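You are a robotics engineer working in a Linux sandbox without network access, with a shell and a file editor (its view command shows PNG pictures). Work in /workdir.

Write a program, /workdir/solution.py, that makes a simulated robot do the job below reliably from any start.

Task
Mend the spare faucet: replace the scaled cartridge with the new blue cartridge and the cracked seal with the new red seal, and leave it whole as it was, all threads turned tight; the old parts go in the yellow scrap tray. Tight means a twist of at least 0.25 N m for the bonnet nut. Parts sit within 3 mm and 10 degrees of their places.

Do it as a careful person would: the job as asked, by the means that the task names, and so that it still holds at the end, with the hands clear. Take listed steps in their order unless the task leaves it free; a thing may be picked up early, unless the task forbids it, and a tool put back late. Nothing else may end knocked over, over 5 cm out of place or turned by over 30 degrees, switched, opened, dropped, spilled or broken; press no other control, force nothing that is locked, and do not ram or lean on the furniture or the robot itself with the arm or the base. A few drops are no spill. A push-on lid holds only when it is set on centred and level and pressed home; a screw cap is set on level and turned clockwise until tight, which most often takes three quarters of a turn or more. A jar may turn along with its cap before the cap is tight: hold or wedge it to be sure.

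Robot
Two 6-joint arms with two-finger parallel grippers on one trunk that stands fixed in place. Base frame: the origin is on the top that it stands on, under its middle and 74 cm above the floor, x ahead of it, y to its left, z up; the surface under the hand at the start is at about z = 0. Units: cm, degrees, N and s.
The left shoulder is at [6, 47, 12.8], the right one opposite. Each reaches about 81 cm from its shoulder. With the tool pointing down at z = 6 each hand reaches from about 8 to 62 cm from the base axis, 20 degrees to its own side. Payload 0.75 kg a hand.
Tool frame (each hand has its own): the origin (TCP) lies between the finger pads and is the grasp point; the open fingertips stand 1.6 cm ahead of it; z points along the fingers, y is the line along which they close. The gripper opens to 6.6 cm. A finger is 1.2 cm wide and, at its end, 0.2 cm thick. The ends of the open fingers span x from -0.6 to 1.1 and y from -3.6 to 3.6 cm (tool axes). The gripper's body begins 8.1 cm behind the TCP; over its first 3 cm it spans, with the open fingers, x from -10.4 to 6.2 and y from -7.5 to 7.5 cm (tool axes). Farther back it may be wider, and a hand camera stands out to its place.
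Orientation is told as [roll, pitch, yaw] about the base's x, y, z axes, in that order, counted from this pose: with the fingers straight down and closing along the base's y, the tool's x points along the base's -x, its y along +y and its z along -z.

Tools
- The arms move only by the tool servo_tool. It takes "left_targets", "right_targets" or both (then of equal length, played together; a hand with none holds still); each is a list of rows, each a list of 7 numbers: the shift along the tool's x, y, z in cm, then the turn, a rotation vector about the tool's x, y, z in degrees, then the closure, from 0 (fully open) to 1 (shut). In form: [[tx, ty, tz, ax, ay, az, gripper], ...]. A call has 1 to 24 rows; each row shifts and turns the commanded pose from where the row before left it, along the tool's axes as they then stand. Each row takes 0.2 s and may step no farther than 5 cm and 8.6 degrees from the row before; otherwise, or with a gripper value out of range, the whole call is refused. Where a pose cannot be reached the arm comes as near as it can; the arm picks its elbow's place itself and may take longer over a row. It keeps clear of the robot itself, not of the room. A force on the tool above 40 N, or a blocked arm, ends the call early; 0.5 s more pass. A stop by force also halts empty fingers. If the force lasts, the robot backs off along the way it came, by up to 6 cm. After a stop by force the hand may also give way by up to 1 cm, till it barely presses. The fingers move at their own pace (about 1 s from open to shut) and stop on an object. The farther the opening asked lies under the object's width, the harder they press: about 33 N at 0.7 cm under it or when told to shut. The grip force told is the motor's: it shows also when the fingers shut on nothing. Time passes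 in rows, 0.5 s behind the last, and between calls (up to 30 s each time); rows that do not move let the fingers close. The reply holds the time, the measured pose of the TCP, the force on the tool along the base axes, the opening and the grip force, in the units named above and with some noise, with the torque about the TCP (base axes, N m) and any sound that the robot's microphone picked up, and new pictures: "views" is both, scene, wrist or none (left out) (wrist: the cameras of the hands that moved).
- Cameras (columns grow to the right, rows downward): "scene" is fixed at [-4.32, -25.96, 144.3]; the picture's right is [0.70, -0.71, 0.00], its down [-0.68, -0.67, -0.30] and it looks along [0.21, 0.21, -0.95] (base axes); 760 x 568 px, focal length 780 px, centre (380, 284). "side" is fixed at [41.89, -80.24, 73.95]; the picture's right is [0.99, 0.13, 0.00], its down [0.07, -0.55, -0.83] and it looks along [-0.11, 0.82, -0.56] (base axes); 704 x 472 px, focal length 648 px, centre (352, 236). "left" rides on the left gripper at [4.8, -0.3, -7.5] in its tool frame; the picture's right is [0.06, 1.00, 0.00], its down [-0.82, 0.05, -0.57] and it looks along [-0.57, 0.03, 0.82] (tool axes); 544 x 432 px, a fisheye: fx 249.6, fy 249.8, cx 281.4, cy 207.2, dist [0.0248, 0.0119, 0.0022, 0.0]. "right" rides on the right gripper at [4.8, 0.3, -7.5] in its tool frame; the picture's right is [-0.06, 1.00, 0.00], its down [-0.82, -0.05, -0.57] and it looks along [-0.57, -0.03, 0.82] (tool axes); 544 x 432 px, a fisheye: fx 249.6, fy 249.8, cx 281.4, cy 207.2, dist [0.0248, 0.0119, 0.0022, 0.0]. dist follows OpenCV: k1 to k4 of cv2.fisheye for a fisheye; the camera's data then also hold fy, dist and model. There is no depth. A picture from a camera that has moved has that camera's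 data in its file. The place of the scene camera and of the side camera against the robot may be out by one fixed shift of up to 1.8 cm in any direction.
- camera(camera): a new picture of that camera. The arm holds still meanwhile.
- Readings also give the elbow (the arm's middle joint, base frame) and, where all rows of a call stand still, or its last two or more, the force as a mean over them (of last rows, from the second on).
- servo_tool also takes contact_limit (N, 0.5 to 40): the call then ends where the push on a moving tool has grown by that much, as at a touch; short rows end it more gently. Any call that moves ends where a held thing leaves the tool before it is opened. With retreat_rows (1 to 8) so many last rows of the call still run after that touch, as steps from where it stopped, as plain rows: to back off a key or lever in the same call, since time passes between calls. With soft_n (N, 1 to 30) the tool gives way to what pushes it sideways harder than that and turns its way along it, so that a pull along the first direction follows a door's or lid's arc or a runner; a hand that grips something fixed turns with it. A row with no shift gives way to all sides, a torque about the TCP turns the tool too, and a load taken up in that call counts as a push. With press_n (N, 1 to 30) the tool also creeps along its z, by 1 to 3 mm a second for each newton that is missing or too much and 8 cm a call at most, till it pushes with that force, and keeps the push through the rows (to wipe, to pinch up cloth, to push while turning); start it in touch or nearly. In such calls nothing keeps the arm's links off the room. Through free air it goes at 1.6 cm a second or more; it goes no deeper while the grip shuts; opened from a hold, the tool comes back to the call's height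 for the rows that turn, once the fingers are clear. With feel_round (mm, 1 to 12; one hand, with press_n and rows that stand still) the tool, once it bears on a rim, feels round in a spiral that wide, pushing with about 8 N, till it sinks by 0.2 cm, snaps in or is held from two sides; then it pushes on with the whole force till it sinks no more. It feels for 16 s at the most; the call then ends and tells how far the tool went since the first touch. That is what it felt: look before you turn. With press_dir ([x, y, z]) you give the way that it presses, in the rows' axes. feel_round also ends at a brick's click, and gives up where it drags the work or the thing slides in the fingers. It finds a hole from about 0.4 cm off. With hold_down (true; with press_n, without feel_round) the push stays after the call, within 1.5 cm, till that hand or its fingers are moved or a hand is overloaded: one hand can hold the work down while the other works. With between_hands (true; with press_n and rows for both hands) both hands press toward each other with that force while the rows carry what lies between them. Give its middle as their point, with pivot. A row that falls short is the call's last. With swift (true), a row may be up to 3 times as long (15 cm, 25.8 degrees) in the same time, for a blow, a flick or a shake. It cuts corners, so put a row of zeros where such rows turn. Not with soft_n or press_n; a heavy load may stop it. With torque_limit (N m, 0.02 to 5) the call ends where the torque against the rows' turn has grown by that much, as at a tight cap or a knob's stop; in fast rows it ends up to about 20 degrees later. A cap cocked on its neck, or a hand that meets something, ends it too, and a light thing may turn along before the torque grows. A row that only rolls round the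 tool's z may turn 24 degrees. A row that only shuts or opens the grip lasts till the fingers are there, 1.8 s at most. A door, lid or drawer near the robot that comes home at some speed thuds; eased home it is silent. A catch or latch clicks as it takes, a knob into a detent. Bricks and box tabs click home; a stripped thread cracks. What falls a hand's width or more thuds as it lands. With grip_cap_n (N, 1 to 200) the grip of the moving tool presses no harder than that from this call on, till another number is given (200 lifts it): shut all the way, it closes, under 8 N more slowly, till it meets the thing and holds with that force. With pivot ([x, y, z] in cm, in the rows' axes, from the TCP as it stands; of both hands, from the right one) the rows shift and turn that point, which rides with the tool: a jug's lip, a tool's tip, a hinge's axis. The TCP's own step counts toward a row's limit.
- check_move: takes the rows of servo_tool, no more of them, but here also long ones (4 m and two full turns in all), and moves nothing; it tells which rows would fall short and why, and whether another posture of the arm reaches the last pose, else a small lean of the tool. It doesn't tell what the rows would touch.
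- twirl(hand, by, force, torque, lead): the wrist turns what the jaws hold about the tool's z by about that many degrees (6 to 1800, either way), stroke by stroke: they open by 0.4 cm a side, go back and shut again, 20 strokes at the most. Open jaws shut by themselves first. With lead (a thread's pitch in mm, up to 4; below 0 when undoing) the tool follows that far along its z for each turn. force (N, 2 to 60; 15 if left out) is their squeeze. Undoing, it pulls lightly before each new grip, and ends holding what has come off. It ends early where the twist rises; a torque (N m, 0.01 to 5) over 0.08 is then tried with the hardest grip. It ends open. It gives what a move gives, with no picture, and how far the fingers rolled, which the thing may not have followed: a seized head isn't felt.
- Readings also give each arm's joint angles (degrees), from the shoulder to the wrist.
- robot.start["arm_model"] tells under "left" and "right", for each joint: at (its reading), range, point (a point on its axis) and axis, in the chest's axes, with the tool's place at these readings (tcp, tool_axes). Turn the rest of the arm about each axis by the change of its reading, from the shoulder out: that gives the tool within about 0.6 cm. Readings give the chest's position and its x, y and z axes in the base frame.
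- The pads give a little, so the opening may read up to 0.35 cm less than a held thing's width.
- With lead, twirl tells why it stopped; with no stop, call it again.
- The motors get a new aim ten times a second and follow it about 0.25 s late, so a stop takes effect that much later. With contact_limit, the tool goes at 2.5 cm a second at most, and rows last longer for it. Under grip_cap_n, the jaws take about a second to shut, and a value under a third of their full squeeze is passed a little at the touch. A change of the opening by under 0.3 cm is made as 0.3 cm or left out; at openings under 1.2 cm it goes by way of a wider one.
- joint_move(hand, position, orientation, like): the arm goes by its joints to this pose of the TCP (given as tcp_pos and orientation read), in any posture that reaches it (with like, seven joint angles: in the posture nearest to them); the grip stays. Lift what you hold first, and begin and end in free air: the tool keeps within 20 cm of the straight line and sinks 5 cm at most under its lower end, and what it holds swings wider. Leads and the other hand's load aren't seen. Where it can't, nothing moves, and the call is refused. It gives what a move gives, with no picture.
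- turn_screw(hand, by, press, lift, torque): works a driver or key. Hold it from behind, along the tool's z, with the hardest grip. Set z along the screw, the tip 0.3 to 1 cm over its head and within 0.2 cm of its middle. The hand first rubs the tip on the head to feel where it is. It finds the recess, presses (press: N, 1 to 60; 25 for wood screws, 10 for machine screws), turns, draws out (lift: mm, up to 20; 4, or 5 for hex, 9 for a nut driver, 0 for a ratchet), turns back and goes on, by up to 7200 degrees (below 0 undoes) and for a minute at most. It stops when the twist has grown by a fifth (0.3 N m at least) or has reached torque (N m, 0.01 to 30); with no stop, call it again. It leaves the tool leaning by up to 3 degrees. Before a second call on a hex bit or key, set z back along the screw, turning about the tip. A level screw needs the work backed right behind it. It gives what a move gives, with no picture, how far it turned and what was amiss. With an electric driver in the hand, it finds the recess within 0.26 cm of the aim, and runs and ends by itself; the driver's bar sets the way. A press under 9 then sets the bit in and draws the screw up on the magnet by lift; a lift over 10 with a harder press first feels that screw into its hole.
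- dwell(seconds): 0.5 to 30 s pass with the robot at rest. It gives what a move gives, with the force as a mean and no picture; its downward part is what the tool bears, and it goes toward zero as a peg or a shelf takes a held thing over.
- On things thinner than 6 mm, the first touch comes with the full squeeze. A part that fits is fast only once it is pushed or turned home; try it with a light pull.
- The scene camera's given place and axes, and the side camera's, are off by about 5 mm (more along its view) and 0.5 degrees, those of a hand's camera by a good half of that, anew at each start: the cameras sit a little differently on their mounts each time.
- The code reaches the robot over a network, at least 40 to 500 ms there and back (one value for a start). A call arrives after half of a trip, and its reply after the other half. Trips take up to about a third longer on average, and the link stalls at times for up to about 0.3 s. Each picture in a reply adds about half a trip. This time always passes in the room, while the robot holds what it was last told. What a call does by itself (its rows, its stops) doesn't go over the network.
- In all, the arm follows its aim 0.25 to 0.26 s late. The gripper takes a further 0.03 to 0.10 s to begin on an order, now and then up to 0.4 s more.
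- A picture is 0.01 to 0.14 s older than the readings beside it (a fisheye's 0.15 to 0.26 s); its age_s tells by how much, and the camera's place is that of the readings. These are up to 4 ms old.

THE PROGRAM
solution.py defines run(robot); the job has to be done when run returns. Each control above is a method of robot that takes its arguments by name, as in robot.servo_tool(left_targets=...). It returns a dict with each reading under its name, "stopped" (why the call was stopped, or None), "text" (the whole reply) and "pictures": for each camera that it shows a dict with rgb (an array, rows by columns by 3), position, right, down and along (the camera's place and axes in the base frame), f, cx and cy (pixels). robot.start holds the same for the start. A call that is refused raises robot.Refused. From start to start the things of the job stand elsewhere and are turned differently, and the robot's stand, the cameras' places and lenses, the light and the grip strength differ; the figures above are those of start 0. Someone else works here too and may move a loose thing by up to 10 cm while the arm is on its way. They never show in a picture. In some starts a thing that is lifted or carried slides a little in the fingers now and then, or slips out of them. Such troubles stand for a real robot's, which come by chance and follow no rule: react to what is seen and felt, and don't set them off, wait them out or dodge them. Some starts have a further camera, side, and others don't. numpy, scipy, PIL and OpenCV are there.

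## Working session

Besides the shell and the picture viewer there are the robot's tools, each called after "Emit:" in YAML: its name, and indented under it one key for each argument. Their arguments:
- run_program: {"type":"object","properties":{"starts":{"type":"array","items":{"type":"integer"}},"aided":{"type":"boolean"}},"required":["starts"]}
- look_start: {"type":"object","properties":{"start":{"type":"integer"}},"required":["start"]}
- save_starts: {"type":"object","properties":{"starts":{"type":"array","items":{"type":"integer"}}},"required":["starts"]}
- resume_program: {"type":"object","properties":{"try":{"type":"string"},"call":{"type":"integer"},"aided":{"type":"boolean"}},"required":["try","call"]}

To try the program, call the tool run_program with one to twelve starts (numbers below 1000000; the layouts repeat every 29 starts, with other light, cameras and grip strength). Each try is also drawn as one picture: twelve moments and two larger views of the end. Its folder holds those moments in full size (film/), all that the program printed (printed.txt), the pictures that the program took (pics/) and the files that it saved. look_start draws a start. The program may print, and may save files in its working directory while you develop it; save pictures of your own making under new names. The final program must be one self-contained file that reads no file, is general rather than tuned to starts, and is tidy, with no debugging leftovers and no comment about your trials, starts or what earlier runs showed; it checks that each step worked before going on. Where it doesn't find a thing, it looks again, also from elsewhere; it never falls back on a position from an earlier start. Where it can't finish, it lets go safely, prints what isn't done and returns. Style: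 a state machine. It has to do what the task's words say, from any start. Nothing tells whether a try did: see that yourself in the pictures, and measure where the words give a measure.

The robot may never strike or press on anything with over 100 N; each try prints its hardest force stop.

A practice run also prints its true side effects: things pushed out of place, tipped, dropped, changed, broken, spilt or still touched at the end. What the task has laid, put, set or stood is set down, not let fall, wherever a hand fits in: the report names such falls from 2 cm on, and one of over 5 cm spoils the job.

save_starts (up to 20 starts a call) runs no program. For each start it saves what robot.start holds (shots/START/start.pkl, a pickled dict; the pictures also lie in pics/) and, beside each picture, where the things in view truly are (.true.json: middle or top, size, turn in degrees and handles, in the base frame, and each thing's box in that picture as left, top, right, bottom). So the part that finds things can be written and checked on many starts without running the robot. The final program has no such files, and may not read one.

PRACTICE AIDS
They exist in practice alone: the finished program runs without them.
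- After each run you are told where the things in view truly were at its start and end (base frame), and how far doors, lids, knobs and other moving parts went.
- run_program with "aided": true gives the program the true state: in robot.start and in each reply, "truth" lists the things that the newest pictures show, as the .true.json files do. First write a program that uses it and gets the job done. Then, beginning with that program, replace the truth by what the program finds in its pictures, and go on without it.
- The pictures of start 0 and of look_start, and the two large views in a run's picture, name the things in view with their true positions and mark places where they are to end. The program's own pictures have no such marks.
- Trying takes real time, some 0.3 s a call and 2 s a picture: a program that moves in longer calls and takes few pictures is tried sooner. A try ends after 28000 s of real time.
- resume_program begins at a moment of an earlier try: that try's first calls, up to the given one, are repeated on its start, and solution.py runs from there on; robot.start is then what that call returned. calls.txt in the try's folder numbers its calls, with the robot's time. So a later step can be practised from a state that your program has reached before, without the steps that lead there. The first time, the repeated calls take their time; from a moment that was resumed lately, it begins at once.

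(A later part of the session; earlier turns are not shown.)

```bash
cd /workdir; cat src/g_job.py
```

```text
# ---------------------------------------------------------------- the job as a state machine

OPPOSITE = {"left": "right", "right": "left"}


class Job:
    """Each state is a method that returns the next one's name, or raises Trouble and is entered again."""
    STEPS = {"survey": "find the faucet", "lever_off": "take the lever off", "dome_off": "take the dome off",
             "undo_nut": "undo the bonnet nut", "nut_off": "take the nut off", "scrap_seal": "scrap the cracked seal",
             "scrap_cartridge": "scrap the scaled cartridge", "fit_cartridge": "fit the new cartridge",
             "fit_seal": "fit the new seal", "nut_on": "put the nut on", "tighten_nut": "tighten the nut",
             "dome_on": "put the dome on", "lever_on": "put the lever on", "check": "check the work"}

    def __init__(self, robot):
        self.robot, self.bench, self.hands, self.visits = robot, Bench(), {}, Counter()

    def use(self, side=None):
        """The hand on that side, or else the one nearer to the faucet; the other one withdraws."""
        left, right = (level_length(self.bench.faucet.p - self.hands[s].shoulder()) for s in ("left", "right"))
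        side = side or ("right" if right < left - 4 else "left")
        self.hands[OPPOSITE[side]].rest()
        return self.hands[side]

    def locate(self, hand, part):
        """Finds a part that is lost. What the hand does not find or get at, the other one sets down midway between them."""
        other, bench = self.hands[OPPOSITE[hand.side]], self.bench
        if part.beyond == hand.side or other.held is part:
            self.use(other.side)
            if part.where is None:
                other.find(part)
            if part.where == "loose":
                other.take(part, other.choose_grasp(part, part.any_grasps()))
                other.lift()
            if part.where == "hand":
                other.put([p for p in bench.side_spots(1) + bench.side_spots(-1) if abs(other.frame.place(p)[1]) < 12])
            self.use(hand.side)
        if part.where is None:
            hand.find(part)

    def survey(self):
        bench, pictures = self.bench, self.robot.start["pictures"]
        if self.visits["survey"] > 1:
            pictures = {name: self.robot.camera(camera=name)["pictures"][name] for name in pictures}
        fixed = [View(pictures[name]) for name in ("scene", "side") if name in pictures]
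        frame, quality = find_board(fixed[0])
        if quality < 0.5 and len(fixed) > 1:
            frame, quality = find_board(fixed[1])
        dbg("board", frame.p, frame.yaw, quality)  # DEV
        self.hands = self.hands or {side: Hand(self.robot, side, frame, bench) for side in ("left", "right")}
        if quality < 0.4:
            for hand in self.hands.values():
                hand.frame = upright(30)
                hand.rest()
            raise Trouble("the board with the faucet is not to be found")
        views = [view.posed(frame.inverse() @ view.pose) for view in fixed]
        for side, hand in self.hands.items():
            hand.frame = frame
            views.append(hand.look(pictures[side]))
        bench.search_tray(views[-2]) or bench.search_tray(views[0])
        for part in (bench.cartridge, bench.seal):
            part.pose = next((upright(*p) for p in bench.tinted_spots(views, part)), None)
        hand = self.use()
        if hand.side == "left":
            hand.find_tray()
        else:
            hand.find(bench.cartridge)
        return "lever_off"

    # ---- taking it apart

    def park(self, hand, part):
        """Takes a part off the faucet, or up from where it has fallen, and stands it on the board."""
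        self.locate(hand, part)
        if part.where == "faucet":
            hand.take_off(part)
        if part.fallen() or part.perched():
            self.fetch(hand, part)
        if part.where == "hand":
            hand.put(self.bench.side_spots(hand.sign))

    def lever_off(self):
        self.park(self.use(), self.bench.lever)
        return "dome_off"

    def dome_off(self):
        self.park(self.use(), self.bench.dome)
        return "undo_nut"

    def undo_nut(self):
        hand = self.use()
        hand.enter_nut()
        try:
            for _ in range(6 if self.visits["nut_off"] == 0 else 2):
                hand.regrip_nut(-165)
                hand.roll(165)
        finally:
            hand.leave_nut()
        return "nut_off"

    def nut_off(self):
        hand, nut = self.use(), self.bench.nut
        if nut.where == "faucet":
            hand.take(nut, hand.working_grasps(nut)[0])
            tool, before = hand.pose(), hand.carried().p[2]
            hand.raise_by(1.1, step=0.25)
            if hand.carried().p[2] < before + 0.4:
                hand.sink(tool)
                hand.release("faucet")
                return "undo_nut"
            hand.pull_off()
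        self.park(hand, nut)
        return "scrap_seal"

    def scrap(self, hand, part):
        """Sees to it that a part which is off the faucet ends in the tray. One that fell there is set down anew."""
        self.locate(hand, part)
        if part.where == "loose" and (part.fell or not self.bench.scrapped(part)):
            grasp, part.fell = hand.choose_grasp(part, part.any_grasps()), False
            if grasp or not self.bench.scrapped(part):
                hand.take(part, grasp)
                hand.lift()
        if part.where == "hand":
            hand.find_tray()
            hand.put(self.bench.tray_spots())
        if part.where is None:
            hand.find(part)
        if not self.bench.scrapped(part):
            raise Trouble("the %s is not seen in the tray" % part.name)

    def scrap_seal(self):
        hand, part = self.use("left"), self.bench.old_seal
        self.locate(hand, part)
        if part.where == "faucet":
            hand.peel(part, self.bench.old_cartridge)
        self.scrap(hand, part)
        return "scrap_cartridge"

    def scrap_cartridge(self):
        hand, part = self.use("left"), self.bench.old_cartridge
        self.locate(hand, part)
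        if part.where == "faucet":
            hand.take_off(part)
        self.scrap(hand, part)
        return "fit_cartridge"

    # ---- building it up

    def fetch(self, hand, part):
        """Lifts a loose part by a working grasp. Till one can be made, it is set down anew: turned up by a quarter
        if it has fallen over, or else where the hand gets at it. So is one that has twice failed to go on."""
        grasps = hand.working_grasps(part)
        if hand.held is part and not part.detour:
            part.misfits += 1
            part.detour, part.wanted = part.misfits % 2 == 0, grasps[::len(grasps) // 6 + 1]
        for _ in range(6):
            if hand.held is part and part.detour:
                hand.put(self.bench.side_spots(hand.sign))
                if not part.wanted:
                    part.where = None
            self.locate(hand, part)
            if part.where != "loose":
                return
            fallen = part.fallen()
            if part.solid is CARTRIDGE and not fallen:
                hand.find_lug(part)
            wanted = part.righting_grasps() if fallen else grasps
            grasp = hand.choose_grasp(part, wanted)
            if grasp is None:
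                hand.take(part, hand.choose_grasp(part, part.any_grasps(), wanted))
                part.detour, part.wanted = True, wanted[::len(wanted) // 6 + 1]
            else:
                hand.take(part, grasp)
                if fallen:
                    part.detour, part.up = True, unit(part.up * (part.up @ grasp.R[:, 2]) - grasp.R[:, 2])
            hand.lift(9.0 if fallen and part.solid is LEVER else 3.0)
        raise Trouble("the %s cannot be got into the hand as it is needed" % part.name)

    def refit(self, hand, part):
        """Brings a part onto the faucet and lets it go there."""
        self.fetch(hand, part)
        if part.where == "faucet" and part.pose.p[2] > part.sunk:
            hand.take_off(part)
        if part.where == "hand":
            hand.fit()

    def fit_cartridge(self):
        hand, part = self.use("right"), self.bench.cartridge
        self.refit(hand, part)
        if 0.25 < hand.proud(part) < 1.0:
            hand.tamp(part, 0, 15)
            hand.proud(part)
        if part.pose.p[2] > part.seat + 0.25:
            raise Trouble("the new cartridge is not home")
        part.pose = upright(z=part.seat)
        return "fit_seal"

    def fit_seal(self):
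        hand, bench, part = self.use("right"), self.bench, self.bench.seal
        self.fetch(hand, part)
        if part.where == "hand":
            hand.slip_over()
        part.pose = upright(z=part.seat)
        if not bench.sight_seal(hand.over_faucet(), part):
            part.where, part.pose = None, bench.pose_of(part)
            raise Trouble("the new seal is not seen round the cartridge")
        return "nut_on"

    def nut_on(self):
        self.refit(self.use(), self.bench.nut)
        return "tighten_nut"

    def tighten_nut(self):
        hand, nut = self.use(), self.bench.nut
        hand.enter_nut()
        try:
            for stroke in range(16):
                foot = hand.regrip_nut(105)
                if stroke % 4 == 3 and foot > nut.seat + 0.55:
                    hand.press(8)
                if hand.roll(-105, rows=24, torque_limit=0.3):
                    continue
                note("stop", hand)  # DEV
                if foot > nut.seat + 0.35:
                    hand.roll(165)
                    continue
                hand.regrip_nut(0)
                if not hand.roll(-16, rows=11, torque_limit=0.33):
                    note("tight", hand)  # DEV
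                    nut.pose = upright(z=nut.seat)
                    return "dome_on"
                note("not tight", hand)  # DEV
        finally:
            hand.leave_nut()
        raise Trouble("the nut does not get tight")

    def snap_on(self, hand, part, opening):
        """Fits a part and presses it till it snaps."""
        if part.where != "faucet":
            hand.heard = ""
        self.refit(hand, part)
        for force in (28, 30, 30, None):
            proud = hand.proud(part)
            if proud < 0.25 and ("snap" in hand.heard or force is None):
                part.pose = upright(z=part.seat)
                return
            if force is None or part.seat + proud > part.sunk:
                raise Trouble("the %s does not snap home" % part.name)
            hand.tamp(part, opening, force)

    def dome_on(self):
        self.snap_on(self.use(), self.bench.dome, 2.9)
        return "lever_on"

    def lever_on(self):
        self.snap_on(self.use(), self.bench.lever, 1.3)
        return "check"

    def check(self):
        hand, bench = self.use("left"), self.bench
        for part in (bench.old_seal, bench.old_cartridge):
            if part.where == "loose":
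                view = hand.overlook(part.pose.p, 14)
                if not bench.sight_loose(view, part):
                    part.where = None
                if not bench.sight_loose(view, bench.tray):
                    hand.find_tray()
            self.scrap(hand, part)
        hand.rest()
        return "done"

    # ---- after trouble

    def recover(self):
        for hand in self.hands.values():
            if hand.held is None and hand.closure > 0.99:
                hand.grip(min(max(hand.width, hand.held_width) + 1.4, FULL_OPEN))
        if self.bench.lost:
            hand = next((hand for hand in self.hands.values() if hand.held), None) or self.use()
            self.bench.search_faucet(hand.overlook(self.bench.faucet.p, 28))

    def give_up(self, state):
        """Sets down what the hands hold, on a free spot or else right below, and withdraws them."""
        for hand in self.hands.values():
            for step in (lambda: hand.held and hand.put(self.bench.side_spots(hand.sign)),
                         lambda: hand.held and hand.sink(hand.pose().at_height(2), 2.5),
                         lambda: hand.held and hand.release("loose"), hand.rest):
                try:
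                    step()
                except (Trouble, self.robot.Refused) as trouble:
                    print("while letting go:", trouble)
        names = list(self.STEPS)
        print("Not done:", "; ".join(self.STEPS[name] for name in names[names.index(state):]))


def run(robot):
    job, state = Job(robot), "survey"
    while state != "done":
        job.visits[state] += 1
        if job.visits[state] > 10:
            return job.give_up(state)
        try:
            entered(job, state)  # DEV
            job.recover()
            state = getattr(job, state)()
        except (Trouble, robot.Refused) as trouble:
            print("%s: %s" % (job.STEPS[state], trouble))
            dbg("TROUBLE", state, trouble)  # DEV
    print("The faucet is mended.")
```

```bash
cd /workdir; cat src/e_bench.py
```

```text
# ---------------------------------------------------------------- what is known about the things

PEG, PIN = vec(-4, -24, 1.7), vec(-5, 23, 1.7)  # fixtures of the board: the new seal's holder, and a thin pin
TRAY_INSIDE, UNDER_SPOUT = (-4.5, 4.5, -6.0, 6.0, 0.4), (-9.6, 0.0, -1.6, 1.6, 7.0)
COMPASS = [rot_z(heading)[:, 0] for heading in range(0, 360, 15)]
PAD = vec(0.3, 0, 0.8)
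TIP = FINGER[1] * [1, 0, 1]


def blueness(red, green, blue):
    return (blue - np.maximum(red, 0.5 * (red + green))) / (blue + 30)


def redness(red, green, blue):
    return (red - green - np.abs(green - blue)) / (red + 30)


def inside(box, X, margin=0.0):
    return (np.minimum(X[..., 0] - box[0], box[1] - X[..., 0]) > margin) & (np.minimum(X[..., 1] - box[2], box[3] - X[..., 1]) > margin)


class Grasp(Pose):
    """A tool pose in a part's own frame, with the part's width there, the opening to come with and its merit.
    Jaws that come askew turn the part into line with them; `square` is the pose that results."""

    def __new__(cls, pose, width, opening, merit=0.0, square=None):
        grasp = super().__new__(cls, *pose)
        grasp.width, grasp.opening, grasp.merit, grasp.square = width, opening, merit, square or pose
        return grasp


class Part:
    """A thing of the job. `where` is "faucet", "hand", "loose" or None while it is not found, and `pose` counts
    from the faucet, the tool or the work frame accordingly. The point `pad` of the tool takes it `hold` above its
    foot, where it is `width` wide. It must be centred over the faucet from the height `entry` down, has gone in
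    when its foot is under `sunk`, and is home at `seat`. While it is held, `up` is that direction of its own which
    is to point up when it is set down, and `detour` tells that it has to be, to be taken anew by a grasp in `wanted`.
    `fell` tells that it left the hand without being set down, `aloft` that it was lost over the faucet,
    `beyond` names a hand that did not get at it, and `cramped` counts how often no grasp had room."""

    def __init__(self, name, solid, width=0.0, hold=0.0, seat=0.0, sunk=0.0, entry=0.0, symmetry=0, new=False):
        self.name, self.solid, self.width, self.hold = name, solid, width, hold
        self.seat, self.sunk, self.entry, self.symmetry, self.new = seat, sunk, entry, symmetry, new
        self.pad, self.squeeze = (vec(0.45, 0, 1.3), 10) if solid is SEAL else (PAD, 200)
        self.tint, self.grey = {SEAL: redness, CARTRIDGE: blueness}.get(solid), solid in (SEAL, LEVER) and not new
        self.points = solid.edges[np.unique(np.round(solid.edges[:, :3] / 0.8), axis=0, return_index=True)[1], :3]
        self.height = solid.edges[:, 2].max()
        self.middle = UP * min(self.height / 2, 2.0)
        self.opening = min(2 * level_length(solid.edges[:, :3][solid.edges[:, 2] < 1]).max() + 1.4, FULL_OPEN)
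        self.where, self.pose = (None, None) if new or not seat else ("faucet", upright(z=seat))
        self.up, self.detour, self.wanted, self.misfits = UP, False, [], 0
        self.fell, self.aloft, self.beyond, self.cramped = False, False, None, 0

    def bulk(self, carrier=upright()):
        return Solid(bulk=self.solid.bulk).moved(carrier @ self.pose)

    def standing(self, up):
        """Its pose on the ground over the origin with this direction of its own pointing up."""
        R = rot_y(-np.degrees(np.arccos(up[2]))) @ rot_z(-bearing(up))
        return Pose(vec(*-(R @ self.middle)[:2], -(self.solid.edges[:, :3] @ R[2]).min()), R)

    def stance(self, up):
        """How it is set down when about this direction is to point up."""
        return self.standing(unit(up * [1, 1, 0]) if abs(up[2]) < 0.7 else np.sign(up[2]) * UP)

    def stances(self):
        """How it may rest by itself, and how it may lean on something."""
        resting, leaning = {CARTRIDGE: ([0, 90], [65, 90, 115]), SEAL: ([0], [20, 50, 80])}.get(self.solid, ([0, 90, 180], [30, 70, 110, 150]))
        return [[self.standing(rot_y(tilt) @ UP) for tilt in tilts] for tilts in (resting, leaning)]

    def fallen(self):
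        return self.where == "loose" and self.pose.tilt > 45

    def perched(self):
        return self.where == "loose" and self.pose.place(self.middle)[2] > 9

    def grasp(self, heading, lean):
        R = attitude(heading, lean)
        return Grasp(Pose(UP * self.hold - R @ self.pad, R), self.width, self.opening)

    def holds(self):
        """Points, jaw lines and widths by which it may be taken: the usual ones, and those for cramped places."""
        if self.solid is CARTRIDGE and self.fallen():
            holds = [(UP * z, way, width) for z, width in ((2.3, 3.05), (1.0, 3.05), (4.4, 1.9), (5.9, 1.05)) for way in COMPASS[:12]]
            return holds[:12], holds[12:]
        usual = [(UP * self.hold, way, self.width) for way in COMPASS[:12:self.symmetry // 15 or 1]]
        wall = {SEAL: (1.27, 0.2, 0.5), NUT: (1.7, 2.4, 1.2), DOME: (1.9, 3.8, 1.4)}.get(self.solid)
        walls = [(wall[0] * way + UP * wall[1], way, wall[2]) for way in COMPASS] if wall else []
        faces = [((self.width / 2 - 0.6) * way + UP * self.height / 2, UP, self.height) for way in COMPASS]
        return usual, [] if self.perched() else walls + faces * (self.solid in (NUT, DOME))

    def level_grasps(self, holds=None, leans=(15, 0, -15, 30, -30)):
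        """Grasps with level jaws by which the loose part may be moved."""
        usual, cramped = holds or self.holds()
        up, grasps = self.pose.R[2], []
        least = min(abs(up @ line) for _, line, _ in usual + cramped)
        for k, (point, line, width) in enumerate(usual + cramped):
            if abs(up @ line) < least + 0.12 and (k < len(usual) or up @ (point - self.middle) > -0.7):
                for R in (attitude(bearing(self.pose.R @ line) + turn, lean) for lean in leans for turn in (-90, 90)):
                    tool = self.pose.inverse() @ Pose(self.pose.place(point) - R @ self.pad, R)
                    merit = -1.0 * (k >= len(usual)) - 1.5 * (R[2, 2] > -0.85)
                    grasps.append(Grasp(tool, width, self.opening if k < len(usual) else width + 1.1, merit))
        return grasps

    def any_grasps(self):
        """The level grasps, and for a long part that may lie along something also narrow, shallow ones that lean sideways."""
        grasps = self.level_grasps(leans=(15, 0, -15, 30, -30, 43, -43, 55))
        for grasp in grasps * (self.solid in (LEVER, CARTRIDGE)):
            tool = self.pose @ grasp
            for skew in (0, -15, 15, -28, 28):
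                R = rot(np.radians(skew) * np.cross(tool.R[:, 1], UP)) @ tool.R
                skewed = Pose(tool.place(self.pad) + 0.3 * UP - R @ self.pad, R)
                grasps.append(Grasp(self.pose.inverse() @ skewed, grasp.width, grasp.width + 0.8, grasp.merit - 1.5 - abs(skew) / 15, grasp))
        return grasps

    def righting_grasps(self):
        """The grasps from which a quarter turn about the jaws' line brings a fallen part nearer to upright."""
        return [grasp for grasp in self.level_grasps((self.holds()[0], []), (52, -38)) if grasp.R[2, 2] < 0 or self.pose.tilt > 135]


class Lever(Part):
    """It rests on its hub and on the end of its handle. A fallen one is taken by that end and reared up aslant,
    so that it topples a quarter turn nearer to upright when it is let go."""
    RESTS = unit(vec([0.19, 0, 1], [0.03, 0, -1], [0.09, 1, 0], [0.09, -1, 0]))

    def __init__(self):
        super().__init__("lever", LEVER, 2.8, 1.3, 14.6, 15.3, 15.95, symmetry=360)
        self.middle = vec(-2.5, 0, 1.5)

    def stance(self, up):
        by_end = self.pose.local(self.pad)[0] < -5.5
        return self.standing(unit(np.abs(self.pose.R[1]) - [1, 0, 0]) if by_end else self.RESTS[(self.RESTS @ up).argmax()])

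    def stances(self):
        leaning = [unit(vec(pitch, *way[:2])) for pitch, step in ((0, 3), (0.4, 6), (-0.4, 6)) for way in COMPASS[::step]]
        return [[self.standing(up) for up in ups] for ups in (self.RESTS, leaning)]

    def handle(self, x):
        return [(vec(x, 0, 1.85), vec(0, 1, 0), 2.14 + 0.09 * x), (vec(x, 0, 1.85), UP, 0.7)]

    def holds(self):
        hub = [(UP * 0.5, way, 2.55) for way in COMPASS[:7:6]] if self.fallen() else [(UP * self.hold, way, self.width) for way in COMPASS[4:9:4]]
        return [(UP * self.hold, vec(0, 1, 0), self.width), (UP * 1.2, UP, 2.5)], hub + self.handle(-2.8) + self.handle(-4.0) + self.handle(-5.2)

    def righting_grasps(self):
        return [grasp for grasp in self.level_grasps((self.handle(-6.3), []), (45, 37, 29, -45, -37, -29)) if grasp.R[0, 2] > 0]


class Bench:
    """Keeps the places of the faucet and the parts, and finds them in views."""

    def __init__(self):
        self.faucet, self.nudge, self.lost, self.snags = upright(), np.zeros(3), False, []
        self.lever = Lever()
        self.dome = Part("dome", DOME, 5.2, 2.5, 9.9, 10.6, 13.0)
        self.nut = Part("bonnet nut", NUT, 4.4, 1.45, 10.3, 11.15, 11.4)
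        self.old_seal = Part("cracked seal", SEAL, 2.9, 0.2, 12.27)
        self.old_cartridge = Part("scaled cartridge", CARTRIDGE, 0.9, 6.6, 8.45, symmetry=90)
        self.cartridge = Part("new cartridge", CARTRIDGE, 0.9, 6.6, 8.45, 8.85, 11.3, symmetry=90, new=True)
        self.seal = Part("new seal", SEAL, 2.9, 0.2, 12.27, 12.6, 13.4, new=True)
        self.tray = Part("tray", TRAY, symmetry=180)
        self.parts = [self.lever, self.dome, self.nut, self.old_seal, self.old_cartridge, self.cartridge, self.seal, self.tray]

    def at(self, where, but=None):
        return [part for part in self.parts if part.where == where and part is not but]

    def axis(self):
        """The faucet's pose as the last close view showed it."""
        return self.faucet.plus(self.nudge)

    def pose_of(self, part):
        return self.axis() @ part.pose if part.where == "faucet" else part.pose

    def column(self):
        return sum((part.solid.moved(part.pose) for part in self.at("faucet")), BODY)

    def top(self):
        return self.column().edges[:, 2].max()

    def loose_bulk(self, but=None):
        return sum((part.bulk() for part in self.at("loose", but) if part is not self.tray), Solid())

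    def faucet_bulk(self, but=None):
        body = Solid(bulk=BODY.bulk + [lambda X: (np.abs(X - [-1.5, 0, 2.2]) < [8.4, 7.4, 1.4]).all(-1)])
        return sum((part.bulk(self.axis()) for part in self.at("faucet", but)), body.moved(self.axis()))

    def obstacles(self, but=None):
        """Points on everything that stands up from the board, but for one part and what that is slipped over."""
        pegs = [peg + self.seal.points * [size, size, 1] for peg, size in ((PEG, 1.0), (PIN, 0.5))
                if not (but and but.where == "loose" and level_length(peg - but.pose.p) < 1.2)]
        points = [self.faucet.place(np.vstack([BODY.edges[::29, :3], SLAB_RIM[0][::2]])), *pegs, *self.snags]
        points = np.vstack(points + [self.pose_of(part).place(part.points) for part in self.at("faucet", but) + self.at("loose", but)])
        return points[level_length(but.pose.local(points)) > but.width / 2] if but and but.perched() else points

    def in_tray(self, p, margin=0.0):
        return inside(TRAY_INSIDE, (self.tray.pose or upright(999)).local(p), margin)

    def scrapped(self, part):
        return part.where == "loose" and self.in_tray(part.pose.place(part.middle), 0.8)

    def ground(self, p, part=None):
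        """The height of what a part would stand on here."""
        if part is not self.tray and inside(SLAB, self.faucet.local(p)):
            return SLAB[4]
        if part is not self.tray and self.in_tray(p):
            return self.tray.pose.p[2] + TRAY_INSIDE[4]
        if part and part.solid is SEAL and level_length(PEG - p) < 1.2:
            return PEG[2]
        return BOARD[4] * inside(BOARD, p)

    def side_spots(self, sign):
        """Places on one side of the faucet: on the board, and on the table in front of it."""
        spots = grid(np.arange(-9, 13.1, 1.5), sign * np.arange(10, 27.1, 1.4), [BOARD[4]])
        spots = [p for p in spots if not self.in_tray(p, -1) and not inside(SLAB, self.faucet.local(p))]
        return spots + list(grid([-16, -19], sign * np.arange(10, 29, 3), [0]))

    def tray_spots(self):
        return list(self.tray.pose.place(grid(np.arange(-2, 2.1, 1.0), np.arange(-3.5, 3.6, 1.0), [TRAY_INSIDE[4]])))

    # ---- sighting things that are about where they were

    def sight_faucet(self, view, cover=Solid()):
        """Tells whether the faucet shows where the landmarks put it."""
        pose, share = fit_solid(view, self.column(), self.faucet, doubt_of([0.15, 0.15, 0.12], [0.1, 0.1, 0.4]), cover)
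        shift, slab_seen = pose.p - self.faucet.p, view.marks[1:].sum() > 20
        dbg("  faucet %.2f" % share, self.faucet.p[:2], "%.1f" % self.faucet.yaw, "shift", shift, truth_faucet())  # DEV
        if share > 0.33:
            self.nudge = shift * (0.5 if slab_seen else 1.0)
        self.lost = share < 0.2 and not slab_seen
        return not self.lost

    def sight_loose(self, view, part, slack=0.5, enough=0.33):
        """Renews a loose part's pose; tells whether enough of it shows."""
        cover = self.loose_bulk(part) + self.faucet_bulk()
        turn = vec(0.3, 0.3, 4.0) if part.pose.tilt < 5 else vec(1.5, 1.5, 4.0)
        pose, share = fit_solid(view, part.solid, part.pose, doubt_of([slack, slack, 0.2], turn), cover)
        dbg("  loose", part.name, "%.2f" % share, pose.p, "%.0f/%.0f" % (pose.yaw, pose.tilt), "moved", pose.p - part.pose.p, truth_part(part))  # DEV
        if share > 0.33:
            part.pose = pose
        return share > enough

    def sight_held(self, view, arm):
        """Renews a held part's pose, which may have slid or turned between the pads; tells whether it shows."""
        part, view = arm.held, view.posed(arm.mount)
        cover = Solid(bulk=self.faucet_bulk().bulk).moved(arm.pose().inverse())
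        solid = narrowed(SEAL.moved(part.pose), arm.width / arm.grasp.width).moved(part.pose.inverse()) if arm.squashes() else part.solid

        def tried(turn, slack):
            pivot = Pose(part.pad, rot_y(turn)) @ upright(*-part.pad)
            doubt = doubt_of([0.12, 0.05, 0.12], [0.8, 2.0, 1.0], (pivot @ part.pose).p - part.pad)
            return fit_solid(view, solid, pivot @ part.pose, doubt * slack, cover)

        pose, share = tried(0, 1)
        for enough, turns in ((0.5, [0]), (0.35, range(-120, 121, 15))):
            if share < enough:
                fits = {turn: tried(turn, [4, 1, 4, 1, 5, 2]) for turn in turns}
                slid = fits[max(fits, key=lambda turn: fits[turn][1] - 0.001 * abs(turn))]
                pose, share = slid if slid[1] > max(share + 0.08, 0.8 * enough) else (pose, share)
        dbg("  held", part.name, "%.2f" % share, (arm.pose() @ pose).p, "tilt %.1f" % (arm.pose() @ pose).tilt, "slid", pose.p - part.pose.p, truth_part(part))  # DEV
        if share > 0.28:
            part.pose = pose
        return share > 0.28

    def sight_lug(self, view, pose):
        """Seen from the side, how clearly the lug of a cartridge in this pose shows."""
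        cover = self.faucet_bulk() + Solid(bulk=CARTRIDGE.bulk).moved(pose)
        score = scan_solid(view, LUG, pose, doubt_of([0.02] * 3, [0.1, 0.1, 1.5]), cover, 200)[1]
        dbg("  lug %.2f yaw %.0f" % (score, pose.yaw), truth_part(self.cartridge))  # DEV
        return score

    def sight_seal(self, view, seal):
        """Tells whether a seal lies round the cartridge's collar: the new one is red, the old one greyer than the collar."""
        axis = self.axis().p

        def ring(radius, z, span=90):
            turns = bearing(view.pose.p - axis) + np.arange(-span, span + 1, 6)
            return view.project(np.array([axis + rot_z(turn) @ vec(radius, 0, z) for turn in turns]))

        if seal.new:
            rings = np.vstack([ring(1.27, z, 180) for z in (12.6, 13.1, 13.6)])
            dbg("  seal red", np.percentile(redness(*sample(view.soft, rings).T), [50, 75, 85, 95]), truth_part(seal))  # DEV
            return np.percentile(redness(*sample(view.soft, rings).T), 85) > 0.15
        return np.percentile(sample(view.warmth, ring(1.27, 12.6)), 25) < np.median(sample(view.warmth, ring(0.76, 13.38))) - 0.02

    def gauge(self, view, part, low, high, cover=Solid(), slack=1.0):
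        """The height of a part's foot on the faucet's axis, and how well it shows there."""
        axis, cover = self.axis(), cover + self.faucet_bulk(part)
        doubt = doubt_of([0.06 * slack, 0.06 * slack, 0.2], [slack, slack, 1.5 * slack])
        fits = [fit_solid(view, part.solid, axis @ upright(z=z), doubt, cover) for z in np.arange(low, high + 0.3, 0.6)]
        pose, share = max(fits, key=lambda fit: fit[1])
        dbg("  gauge", part.name, "%.2f" % share, axis.local(pose.p), "tilt %.1f" % pose.tilt, truth_part(part))  # DEV
        return axis.local(pose.p)[2], share

    # ---- searching

    def tinted_spots(self, views, part):
        """Where small patches of the part's colour show in the views, the clearest first."""
        xs, ys, window = np.arange(-32, 22, 0.4), np.arange(-72, 34, 0.4), np.ones((13, 13), np.uint8)
        cells, total = grid(xs, ys, [2.3]).reshape(len(xs), len(ys), 3), 0
        for view in views:
            tint = np.maximum(part.tint(*cv2.split(view.soft)) - 0.03, 0) * view.clear
            strength = sample(tint, view.project(cells))
            total = total + cv2.GaussianBlur(strength, (0, 0), 3.0) - 3 * cv2.GaussianBlur(strength, (0, 0), 12.0)
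        peaks = (total == cv2.dilate(total, window)) & (total > 0.008) & inside((-32, BOARD[1] + 1, -48, 14), cells)
        dbg("  spots", part.name, np.sort(total[peaks])[::-1][:4], cells[peaks][np.argsort(-total[peaks])[:1]], truth_part(part))  # DEV
        return list(cells[peaks][np.argsort(-total[peaks])[:3]])

    def search_faucet(self, view):
        faucet, quality = find_slab(view, self.faucet)
        dbg("  SLAB search", faucet.p, faucet.yaw, quality)  # DEV
        if quality > 0.35 and view.marks[1:].sum() < 20:
            self.faucet = faucet
        self.nudge, self.lost = np.zeros(3), False

    def search_tray(self, view):
        """Looks for the tray by its colour and where it last was; tells whether it shows."""
        tray, (pose, quality) = self.tray, find_tray(view)
        guesses = [pose, pose @ upright(yaw=90)] * int(quality > 0.3) + ([tray.pose] if tray.pose else [])
        doubt, cover = doubt_of([0.8, 0.8, 0.1], [0.3, 0.3, 5.0]), self.loose_bulk() + self.faucet_bulk()
        fits = [fit_solid(view, TRAY, guess.at_height(self.ground(guess.p, tray)), doubt, cover) for guess in guesses]
        dbg("  TRAY %.2f" % quality, *["%.2f %s %.0f" % (s, p.p, p.yaw) for p, s in fits], truth_part(tray))  # DEV
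        pose, share = max(fits, key=lambda fit: fit[1], default=(None, 0.0))
        if share > 0.42:
            tray.where, tray.pose = "loose", pose
        return share > 0.42


Find = namedtuple("Find", "weight share pose leaning")
WEIGHT = attrgetter("weight")


class Search:
    """The search for a part that may rest anywhere and lean on anything. It goes by the strong edges that nothing
    else accounts for, and all its views have to agree."""
    OVERLAP = 0.03  # the share of the part that may seem to lie inside other things

    def __init__(self, bench, part):
        self.bench, self.part, self.views, self.finds = bench, part, [], []
        self.stances, self.height = part.stances(), 2.0
        self.cover, self.things = bench.loose_bulk(part) + bench.faucet_bulk(), cKDTree(bench.obstacles(part))

    def known_edges(self, eye):
        bench = self.bench
        solids = [block(*BOARD[:4], 0, BOARD[4]), (block(*SLAB[:4], BOARD[4], SLAB[4]) + bench.column()).moved(bench.axis())]
        solids += [other.solid.moved(other.pose) for other in bench.at("loose", self.part)]
        solids += [Solid(block(*TRAY_INSIDE, 2.5).edges).moved(bench.tray.pose)] if bench.tray.where else []
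        return np.vstack([solid.outline(eye)[:, :3] for solid in solids])

    def plausible(self, view, pose):
        """Tells whether there is room for the part in this pose, and the colour there is right."""
        part, points = self.part, pose.place(self.part.points)
        in_wall = self.bench.in_tray(points, -0.6) & ~self.bench.in_tray(points, -0.1) & (points[:, 2] < 3.0)
        if np.any([in_wall] + [test(points) for test in self.cover.bulk], 0).mean() > self.OVERLAP:
            return False
        colours = sample(view.soft, view.project(pose.place(part.points * [0.84, 0.84, 1]))).T
        if part.grey and np.percentile(np.ptp(colours, axis=0) / (colours.max(0) + 30), 20) > 0.42:
            return False
        levels = {tint: np.percentile(tint(*colours), 75) for tint in (redness, blueness)}
        return levels[part.tint] > 0.03 if part.new else max(levels.values()) < 0.1

    def propped(self, pose):
        """Tells whether there is something known that the part could lean on in this pose."""
        points = pose.place(self.part.points)
        return self.things.query(points)[0].min() < 0.8 or 0 < inside(BOARD, points).mean() < 1

    def grounded(self, view, pose):
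        """The pose, slid along the line of sight till the part rests on what is under it."""
        middle = pose.place(self.part.middle)
        rise = self.bench.ground(middle, self.part) - pose.place(self.part.solid.edges[:, :3])[:, 2].min()
        return pose.plus((view.pose.p - middle) * rise / (view.pose.p - middle)[2])

    def doubt(self, pose, shift, leaning):
        tilt = 25 * shift if leaning else 0.3
        return doubt_of([shift, shift, shift if leaning else 0.15], [tilt, tilt, 12 * shift], -pose.R @ self.part.middle)

    def weigh(self, views, pose, leaning):
        """Fits the pose to the views in turn. The share of its edges that they show is lessened where little of it
        is in sight, and where it leans."""
        solid, shares, counts = self.part.solid, [], []
        pose = self.grounded(views[-1][0], pose) if len(views) == 1 else pose
        for _, view in views * (1 + leaning):
            pose = fit_solid(view, solid, pose, self.doubt(pose, 0.3, leaning), self.cover)[0]
        for plain, view in views:
            fitted, share = fit_solid(view, solid, pose, self.doubt(pose, 0.1, leaning), self.cover, pose if len(views) == 1 else None)
            shown = len(seen_edges(plain, solid, fitted, self.cover)[0]) / len(solid.outline(fitted.local(view.pose.p)))
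            shares.append((share * min(shown / 0.8, 1) - leaning * (0.05 if self.propped(pose) else 0.18)) * self.plausible(view, fitted))
            counts.append(len(seen_edges(view, solid, fitted, self.cover)[0]))
        return Find(np.mean(shares) * np.sqrt(sum(counts)), np.mean(shares), pose, leaning)

    def spots(self, view, centre, radius):
        """The places on the ground round a centre at which the view shows any edges."""
        spots = centre + grid(*[np.arange(-radius, radius + 0.1)] * 2, [0])
        spots = np.array([vec(*p[:2], self.bench.ground(p, self.part)) for p in spots[level_length(spots - centre) <= radius]])
        busy = sample(cv2.GaussianBlur(np.linalg.norm(view.grain, axis=-1) ** 3, (0, 0), 10.0), view.project(spots + UP * self.part.middle[2]))
        return spots[(busy > 0.01) & (spots[:, 0] < BOARD[1] + 2)]

    def add(self, plain, centre, radius):
        """Tries the part in each stance round a place in a further view. Returns the find that fits all views best."""
        part, view = self.part, plain.bold(self.known_edges(plain.pose.p))
        spots, finds = self.spots(view, centre, radius), [Find(0.0, 0.0, upright(*centre), False)]
        for leaning, stances in enumerate(self.stances if len(spots) else []):
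            for stance in stances * int(max(finds, key=WEIGHT).share < 0.66 or not leaning):
                yaws = range(0, (part.symmetry or 1) if abs(stance.R[2, 2]) > 0.999 else 360, 15)
                poses = sweep_solid(view, part.solid, [upright(yaw=yaw) @ stance for yaw in yaws], spots, 40)
                poses = [pose for pose in poses if self.plausible(view, pose)][:10]
                scans = sorted((scan_solid(view, part.solid, pose, self.doubt(pose, 0.5, leaning), self.cover, 400) for pose in poses), key=lambda scan: -scan[1])
                finds += [self.weigh([(plain, view)], pose, leaning) for pose, _ in scans[:2]]
        self.views.append((plain, view))
        self.finds += sorted(finds, key=WEIGHT)[-5:]
        if len(self.views) > 1:
            self.finds = [self.weigh(self.views, find.pose, find.leaning) for find in self.finds]
        best = max(self.finds, key=WEIGHT)
        for draw in DRAWS[1:21] if len(self.views) > 1 and best.leaning else ():
            best = max(best, self.weigh(self.views, best.pose.changed(self.doubt(best.pose, 0.8, True) @ draw), True), key=WEIGHT)
        self.finds.append(best)
        dbg("  SEARCH", part.name, radius, len(self.views), "%.2f %s %.0f/%.0f" % (best.share, best.pose.place(part.middle), best.pose.yaw, best.pose.tilt), best.leaning, truth_part(part))  # DEV
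        return best


class TopSearch(Search):
    """The search for a part that has caught askew on top of the faucet."""
    OVERLAP = 0.12

    def __init__(self, bench, part):
        super().__init__(bench, part)
        self.stances, self.height = [[], self.stances[0][:1] + self.stances[1]], bench.top() - 1

    def spots(self, view, centre, radius):
        span = np.arange(-1.6, 1.7, 0.8) * (1 + level_length(self.part.middle) / 2.5)
        return self.bench.axis().place(grid(span, span, self.bench.top() - np.arange(0, 5, 0.8)))

    def grounded(self, view, pose):
        return pose
```

```bash
cd /workdir; sed -n 1,260p src/f_hand.py
```

```text
# ---------------------------------------------------------------- handling the parts

def clearance(tool, opening, things):
    """How far the points stay from the hand, taken as boxes (x from, x to, half width, z from, z to),
    and how far its body stays from the board and, on its way in, from the leaflet that leans behind that."""
    half = opening / 2
    x0, x1, wide, z0, z1 = vec([-0.3, 1.0, half + 0.55, 1.1, 1.6], [-0.4, 1.0, half + 0.9, 0.6, 1.1],
                               [-0.6, 1.1, half + 1.35, -0.1, 0.6], [-0.8, 1.2, half + 1.85, -0.9, -0.1],
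                               [-1.5, 1.8, half + 3.0, -2.8, -0.9], [-2.5, 2.5, half + 4.2, -8.1, -2.8],
                               [2.5, 6.4, 2.2, -8.1, -7.0], [-10.4, 6.2, 7.5, -18.0, -8.1], [-6, 6, 6, -26, -18]).T
    x, y, z = tool.local(things[level_length(things - tool.back(10).p) < 17]).T[..., None]
    gaps = np.maximum([np.maximum(x0 - x, x - x1), np.abs(y) - wide, np.maximum(z0 - z, z - z1)], 0)
    body = np.vstack([tool.place(HAND_BODY), tool.back(7).place(HAND_BODY)])
    floor, wall = tool.place(HAND_CORNERS)[:, 2] - BOARD[4], BOARD[1] + 3 - body @ vec(1, 0, -0.35)
    return min(np.sqrt((gaps ** 2).sum(0).min(initial=99)), floor.min(), wall.min())


class Hand(Arm):
    """An arm that finds, takes, sets down and fits parts."""

    def lean(self):
        """How far the tool has to lean to reach over the faucet."""
        return float(np.clip(20 + 1.8 * (level_length(self.bench.faucet.p - self.shoulder()) - 55), 20, 36))

    def facing(self):
        return self.outward(self.bench.faucet.p) - self.bench.faucet.yaw

    def working_grasps(self, part):
        """The grasps by which a part goes on or off the faucet. The first one leaves a round part turned as it was."""
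        headings = {LEVER: [0], CARTRIDGE: [-90 * self.sign]}.get(part.solid, self.facing() + np.arange(0, 360, 15))
        return [part.grasp(heading, self.lean()) for heading in headings]

    def hover(self, tool):
        return next((tool.back(distance) for distance in (8.5, 6.5) if self.reaches(tool.back(distance))), tool.back(4.5))

    def choose(self, options, but=None, merits=0.0, spare=4):
        """Each option is a list of tool poses with their openings. Returns the index of the one with the most room and the least twist
        among those that the arm can reach, or None."""
        things = self.bench.obstacles(but)
        rooms = np.array([min(clearance(tool, opening, things) for tool, opening in option) for option in options])
        twists = np.array([max(abs(self.twist(tool)) for tool, _ in option) for option in options])
        refusals = 0
        for k in np.argsort(0.005 * twists - np.minimum(rooms, 1.5) - merits):
            tools = [tool for tool, _ in options[k]]
            if rooms[k] > 0.1 and refusals < 12 and all(self.reaches(tool.back(up), spare) for tool in tools for up in (0, 5)):
                if self.may_pass(self.route(tools[0].back(5)) + tools[:1]):
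                    dbg("  chose", k, "of", len(options), "room %.1f twist %.0f" % (rooms[k], twists[k]))  # DEV
                    return k
                refusals += 1
        return None

    # ---- looking

    def viewpoint(self, p, distance, turn=0, height=2.0):
        """A tool pose that looks down onto a place, or None."""
        tools = [Pose(vec(p[0], p[1], height), attitude(self.outward(p) + turn + swing, lean)).back(distance + more)
                 for more in (0, 5, 10) for lean in (10, 25, 40) for swing in (0, -30, 30, -60, 60)]
        k = self.choose([[(tool, FULL_OPEN + 3)] for tool in tools], merits=-0.1 * np.arange(len(tools)))
        return None if k is None else tools[k]

    def overlook(self, p, distance, turn=0):
        tool = self.viewpoint(p, distance, turn)
        if tool is None:
            raise Trouble("the %s hand gets no view of %s" % (self.side, np.round(p[:2])))
        return self.travel(tool, look=True)

    def over_faucet(self):
        """A view of the faucet from close above."""
        tool = self.bench.axis() @ Pose(UP * 16, attitude(self.facing(), self.lean()))
        view = self.travel(tool.back(4), look=True)
        self.renew(view)
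        return view

    def renew(self, view):
        """Sights the held part and the faucet."""
        if self.held and not self.bench.sight_held(view, self):
            raise Trouble("the %s is not seen in the hand" % self.held.name)
        if not self.bench.sight_faucet(view, self.held.bulk(self.pose()) if self.held else Solid()):
            raise Trouble("the faucet is not seen where it was")

    def find(self, part):
        """Looks for a part where it was last, then round about from two sides, then over this hand's side of the bench."""
        bench, last = self.bench, [part.pose.place(part.middle)] if part.pose else []
        note("find " + part.name, self)  # DEV
        self.closure, part.beyond = 0.0, None
        part.aloft |= any(level_length(p - bench.faucet.p) < 7 for p in last)
        if part.aloft:
            view = self.over_faucet()
            if part.solid is SEAL:
                foot, share = part.seat, bench.sight_seal(view, part)
            else:
                foot, share = bench.gauge(view, part, part.seat, bench.top(), slack=3.0)
            if share > 0.33:
                part.where, part.pose = "faucet", upright(z=foot)
                return
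            if self.confirm(part, bench.faucet.p, TopSearch, [view]):
                return
        if last and self.confirm(part, last[0]):
            return
        areas = [vec(x, y * self.sign, 0) for x, y in ((4, 16), (-10, 18), (-8, 36), (8, 34), (-12, 0), (10, 0), (2, -16))]
        for centre, turn in [(p, turn) for p in last for turn in (-40, 40)] + [(p, 0) for p in areas]:
            tool = self.viewpoint(centre, 22, turn)
            if tool is None:
                continue
            view = self.travel(tool, look=True)
            if part.new and any(self.confirm(part, lead) for lead in bench.tinted_spots([view], part)):
                return
            lead = Search(bench, part).add(view, (centre + view.pose.p) / 2, 18)
            if lead.share > 0.3 and self.confirm(part, lead.pose.place(part.middle)):
                return
        part.beyond = self.side
        raise Trouble("the %s hand does not find the %s" % (self.side, part.name))

    def confirm(self, part, p, kind=Search, views=()):
        """Looks for a part at a place from close by, and from further sides till there is no doubt. Tells whether it is there."""
        search = kind(self.bench, part)
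        tools = (self.viewpoint(p, 9 + part.height, turn, search.height) for turn in (0, 65, -65)[len(views):])
        for view in chain(views, (self.travel(tool, look=True) for tool in tools if tool)):
            found = search.add(view, p, 4)
            p, trust = found.pose.place(part.middle), found.share + 0.1 * part.new
            if trust > (0.6 + found.leaning, 0.5, 0.37)[len(search.views) - 1]:
                spin = part.pose.yaw - found.pose.yaw if part.pose and not part.symmetry else 0  # a round part shows no turn
                part.where, part.pose, part.aloft = "loose", found.pose @ upright(yaw=spin), part.aloft and trust < 0.5
                return True
            if trust < (0.25, 0.32, 1)[len(search.views) - 1]:
                break
        return False

    def find_tray(self):
        tray = self.bench.tray
        for centre, turn in [(tray.pose.p, turn) for turn in (0, 50) if tray.pose] + [(vec(x, 20, 0), 0) for x in (6, -6)]:
            if self.bench.search_tray(self.overlook(centre, 19, turn)):
                return
        raise Trouble("the tray is not to be found")

    def find_lug(self, part):
        """Looks at a standing cartridge from side after side till its lug stands out, and turns the part's pose to it."""
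        sightings, nearest = [], self.outward(part.pose.p) - part.pose.yaw
        for heading in sorted(range(0, 360, 90), key=lambda heading: abs(wrap(heading - nearest))):
            tools = [part.pose @ part.grasp(heading, lean).back(distance) for distance in (3.5, 6) for lean in (25, 15)]
            k = self.choose([[(tool, part.opening)] for tool in tools], part, -0.3 * np.arange(len(tools)))
            if k is not None:
                self.closure = 1 - part.opening / FULL_OPEN
                view = self.travel(tools[k], look=True)
                self.sight(view, part)
                sightings += [(self.bench.sight_lug(view, part.pose @ upright(yaw=yaw)), yaw) for yaw in (heading - 90, heading + 90)]
                if max(sightings)[0] > 0.22:
                    break
        part.pose = part.pose @ upright(yaw=max(sightings, default=(0, 0))[1])

    def sight(self, view, part, **options):
        """Renews the place of a part that the hand is making for."""
        if part.where == "faucet":
            self.renew(view)
        elif not self.bench.sight_loose(view, part, **options):
            part.where = None
            raise Trouble("the %s is not where it was" % part.name)

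    # ---- taking and setting down

    def off_ground(self, tool):
        """The pose, raised as far as it takes to keep the fingertips out of the ground."""
        tips = tool.place(FINGERTIPS * [1, 0, 1])
        return tool.plus(max(self.bench.ground(tips[0]) - tips[:, 2].min(), 0) * UP)

    def choose_grasp(self, part, grasps, later=()):
        """The best of the grasps for a loose part, or None. The first one is preferred, and so are those that
        come from the same side as one that is to be made later, and those that have not failed before.
        Where there was no room before, the tapered fingers may brush what lies beside the part."""
        tools = [self.off_ground(part.pose @ grasp) for grasp in grasps]
        merits = [grasp.merit + 0.5 * (grasp is grasps[0]) + 2 * max((grasp.R[:, 2] @ other.R[:, 2] for other in later), default=0)
                  - sum(tool.near(missed, 1.5, 20) for missed in self.misses) for grasp, tool in zip(grasps, tools)]
        k = self.choose([[(tool, grasp.opening - 0.3 * min(part.cramped, 5))] for grasp, tool in zip(grasps, tools)], part, merits)
        return None if k is None else Grasp(part.pose.inverse() @ tools[k], grasps[k].width, grasps[k].opening, square=grasps[k].square)

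    def approach(self, part, grasp):
        """Brings the open hand to a grasp, sighting the part twice on the way."""
        self.closure, self.grasp = 1 - grasp.opening / FULL_OPEN, grasp
        self.sight(self.travel(self.hover(self.bench.pose_of(part) @ grasp), look=True), part)
        self.sight(self.move((self.bench.pose_of(part) @ grasp).back(2.8), look=True), part, enough=0.22)
        self.move(self.bench.pose_of(part) @ grasp, step=1.0)
        self.settle(self.bench.pose_of(part) @ grasp, 0.12)

    def seize(self, part, grasp, least, most):
        """Shuts the hand, which then holds the part if the width is within these bounds."""
        pose, nominal = self.bench.pose_of(part), grasp.square.inverse()
        shift = self.pose().local(pose.p) - nominal.p
        width = self.grip(0, grip_cap_n=part.squeeze)
        note("seized " + part.name, self)  # DEV
        if least < width < most:
            part.where, part.pose = "hand", nominal.plus(shift * [1, 0, 1])
            part.up, part.detour, part.wanted = pose.R[2], False, []
            part.fell, part.aloft, part.cramped = True, False, 0
            self.held, self.held_width = part, width
        else:
            self.grip(grasp.opening)

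    def take(self, part, grasp):
        """Takes hold of a part. For a flat one the fingertips go right down onto the ground. A seal with nothing
        inside it squashes, so the grip on the new one is then eased till it is nearly round."""
        if grasp is None:
            part.where, part.beyond, part.cramped = None, self.side, part.cramped + 1
            raise Trouble("the %s hand cannot get at the %s" % (self.side, part.name))
        self.misses.append(self.bench.pose_of(part) @ grasp)
        try:
            self.approach(part, grasp)
            pad = (self.bench.pose_of(part) @ grasp).place(part.pad)
            if pad[2] < self.bench.ground(pad) + 0.7:
                self.sink(self.pose().plus(-0.3 * UP), unload=False)
            self.seize(part, grasp, 0.35 * grasp.width if part.solid is SEAL else max(grasp.width - 0.6, 0.25), grasp.width + 0.4)
        finally:
            if part.where == "loose":
                part.where = None
        if self.held is None:
            part.where, part.pose = None, self.bench.pose_of(part)
            self.move(self.pose().back(4))
            raise Trouble("the %s was missed" % part.name)
        self.misses.pop()
        if part.new and self.squashes() and grasp.width == part.width:
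            self.grip(part.width - 0.4)

    def peel(self, seal, cartridge):
        """Lifts a seal off the cartridge, which is just as wide. The leaning fingers feel their way down to the seal's top, so
        that their lowest corners pinch the seal alone. A short lift shows whether the cartridge stays; if it comes
        along it is put back, and the next grip is made higher."""
        bench, R, stood = self.bench, attitude(self.facing(), max(self.lean(), 30)), seal.pose

        def grasp(height):
            return Grasp(Pose(rot_z(self.facing()) @ vec(0.1, 0, height) - R @ TIP, R), seal.width, seal.opening)

        def reach(height, tolerance):
            tool = bench.axis() @ stood @ grasp(height)
            self.grip(3.7)
            for _ in range(4):
                self.settle(tool, 0.17, 0.14)
                self.swing(WRIST, tool.p[2] - self.pose().p[2])
                outward, _, upward = (self.pose().p - tool.p) @ rot_z(tool.yaw)
                if -0.4 < outward < 0.24 and abs(upward) < tolerance:
                    break
            note("reached %.2f: %s" % (height, self.pose().p - tool.p), self)  # DEV
            return height + upward

        self.approach(seal, grasp(0.7))
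        self.renew(self.look())
        felt = [0.72]
        for height in np.arange(0.6, -0.7, -0.12):
            felt.append(reach(height, 0.15))
            if self.grip(2.3, grip_cap_n=seal.squeeze) > 2.55:
                break
        top = np.mean(felt[-2:])
        self.seize(seal, grasp(reach(min(top / 2, top - 0.12) + self.pinch_shift - 0.05 * seal.fell, 0.06)), 2.55, 3.2)
        if self.held:
            tool = self.pose()
            self.swing(SHOULDER, 1.3)
            view = self.look()
            bench.sight_held(view, self)
            foot, share = bench.gauge(view, cartridge, cartridge.seat, cartridge.seat + 1.8, seal.bulk(self.pose()))
            if foot - cartridge.seat < 0.5 * (self.pose().p[2] - tool.p[2]) or share < 0.2:
```

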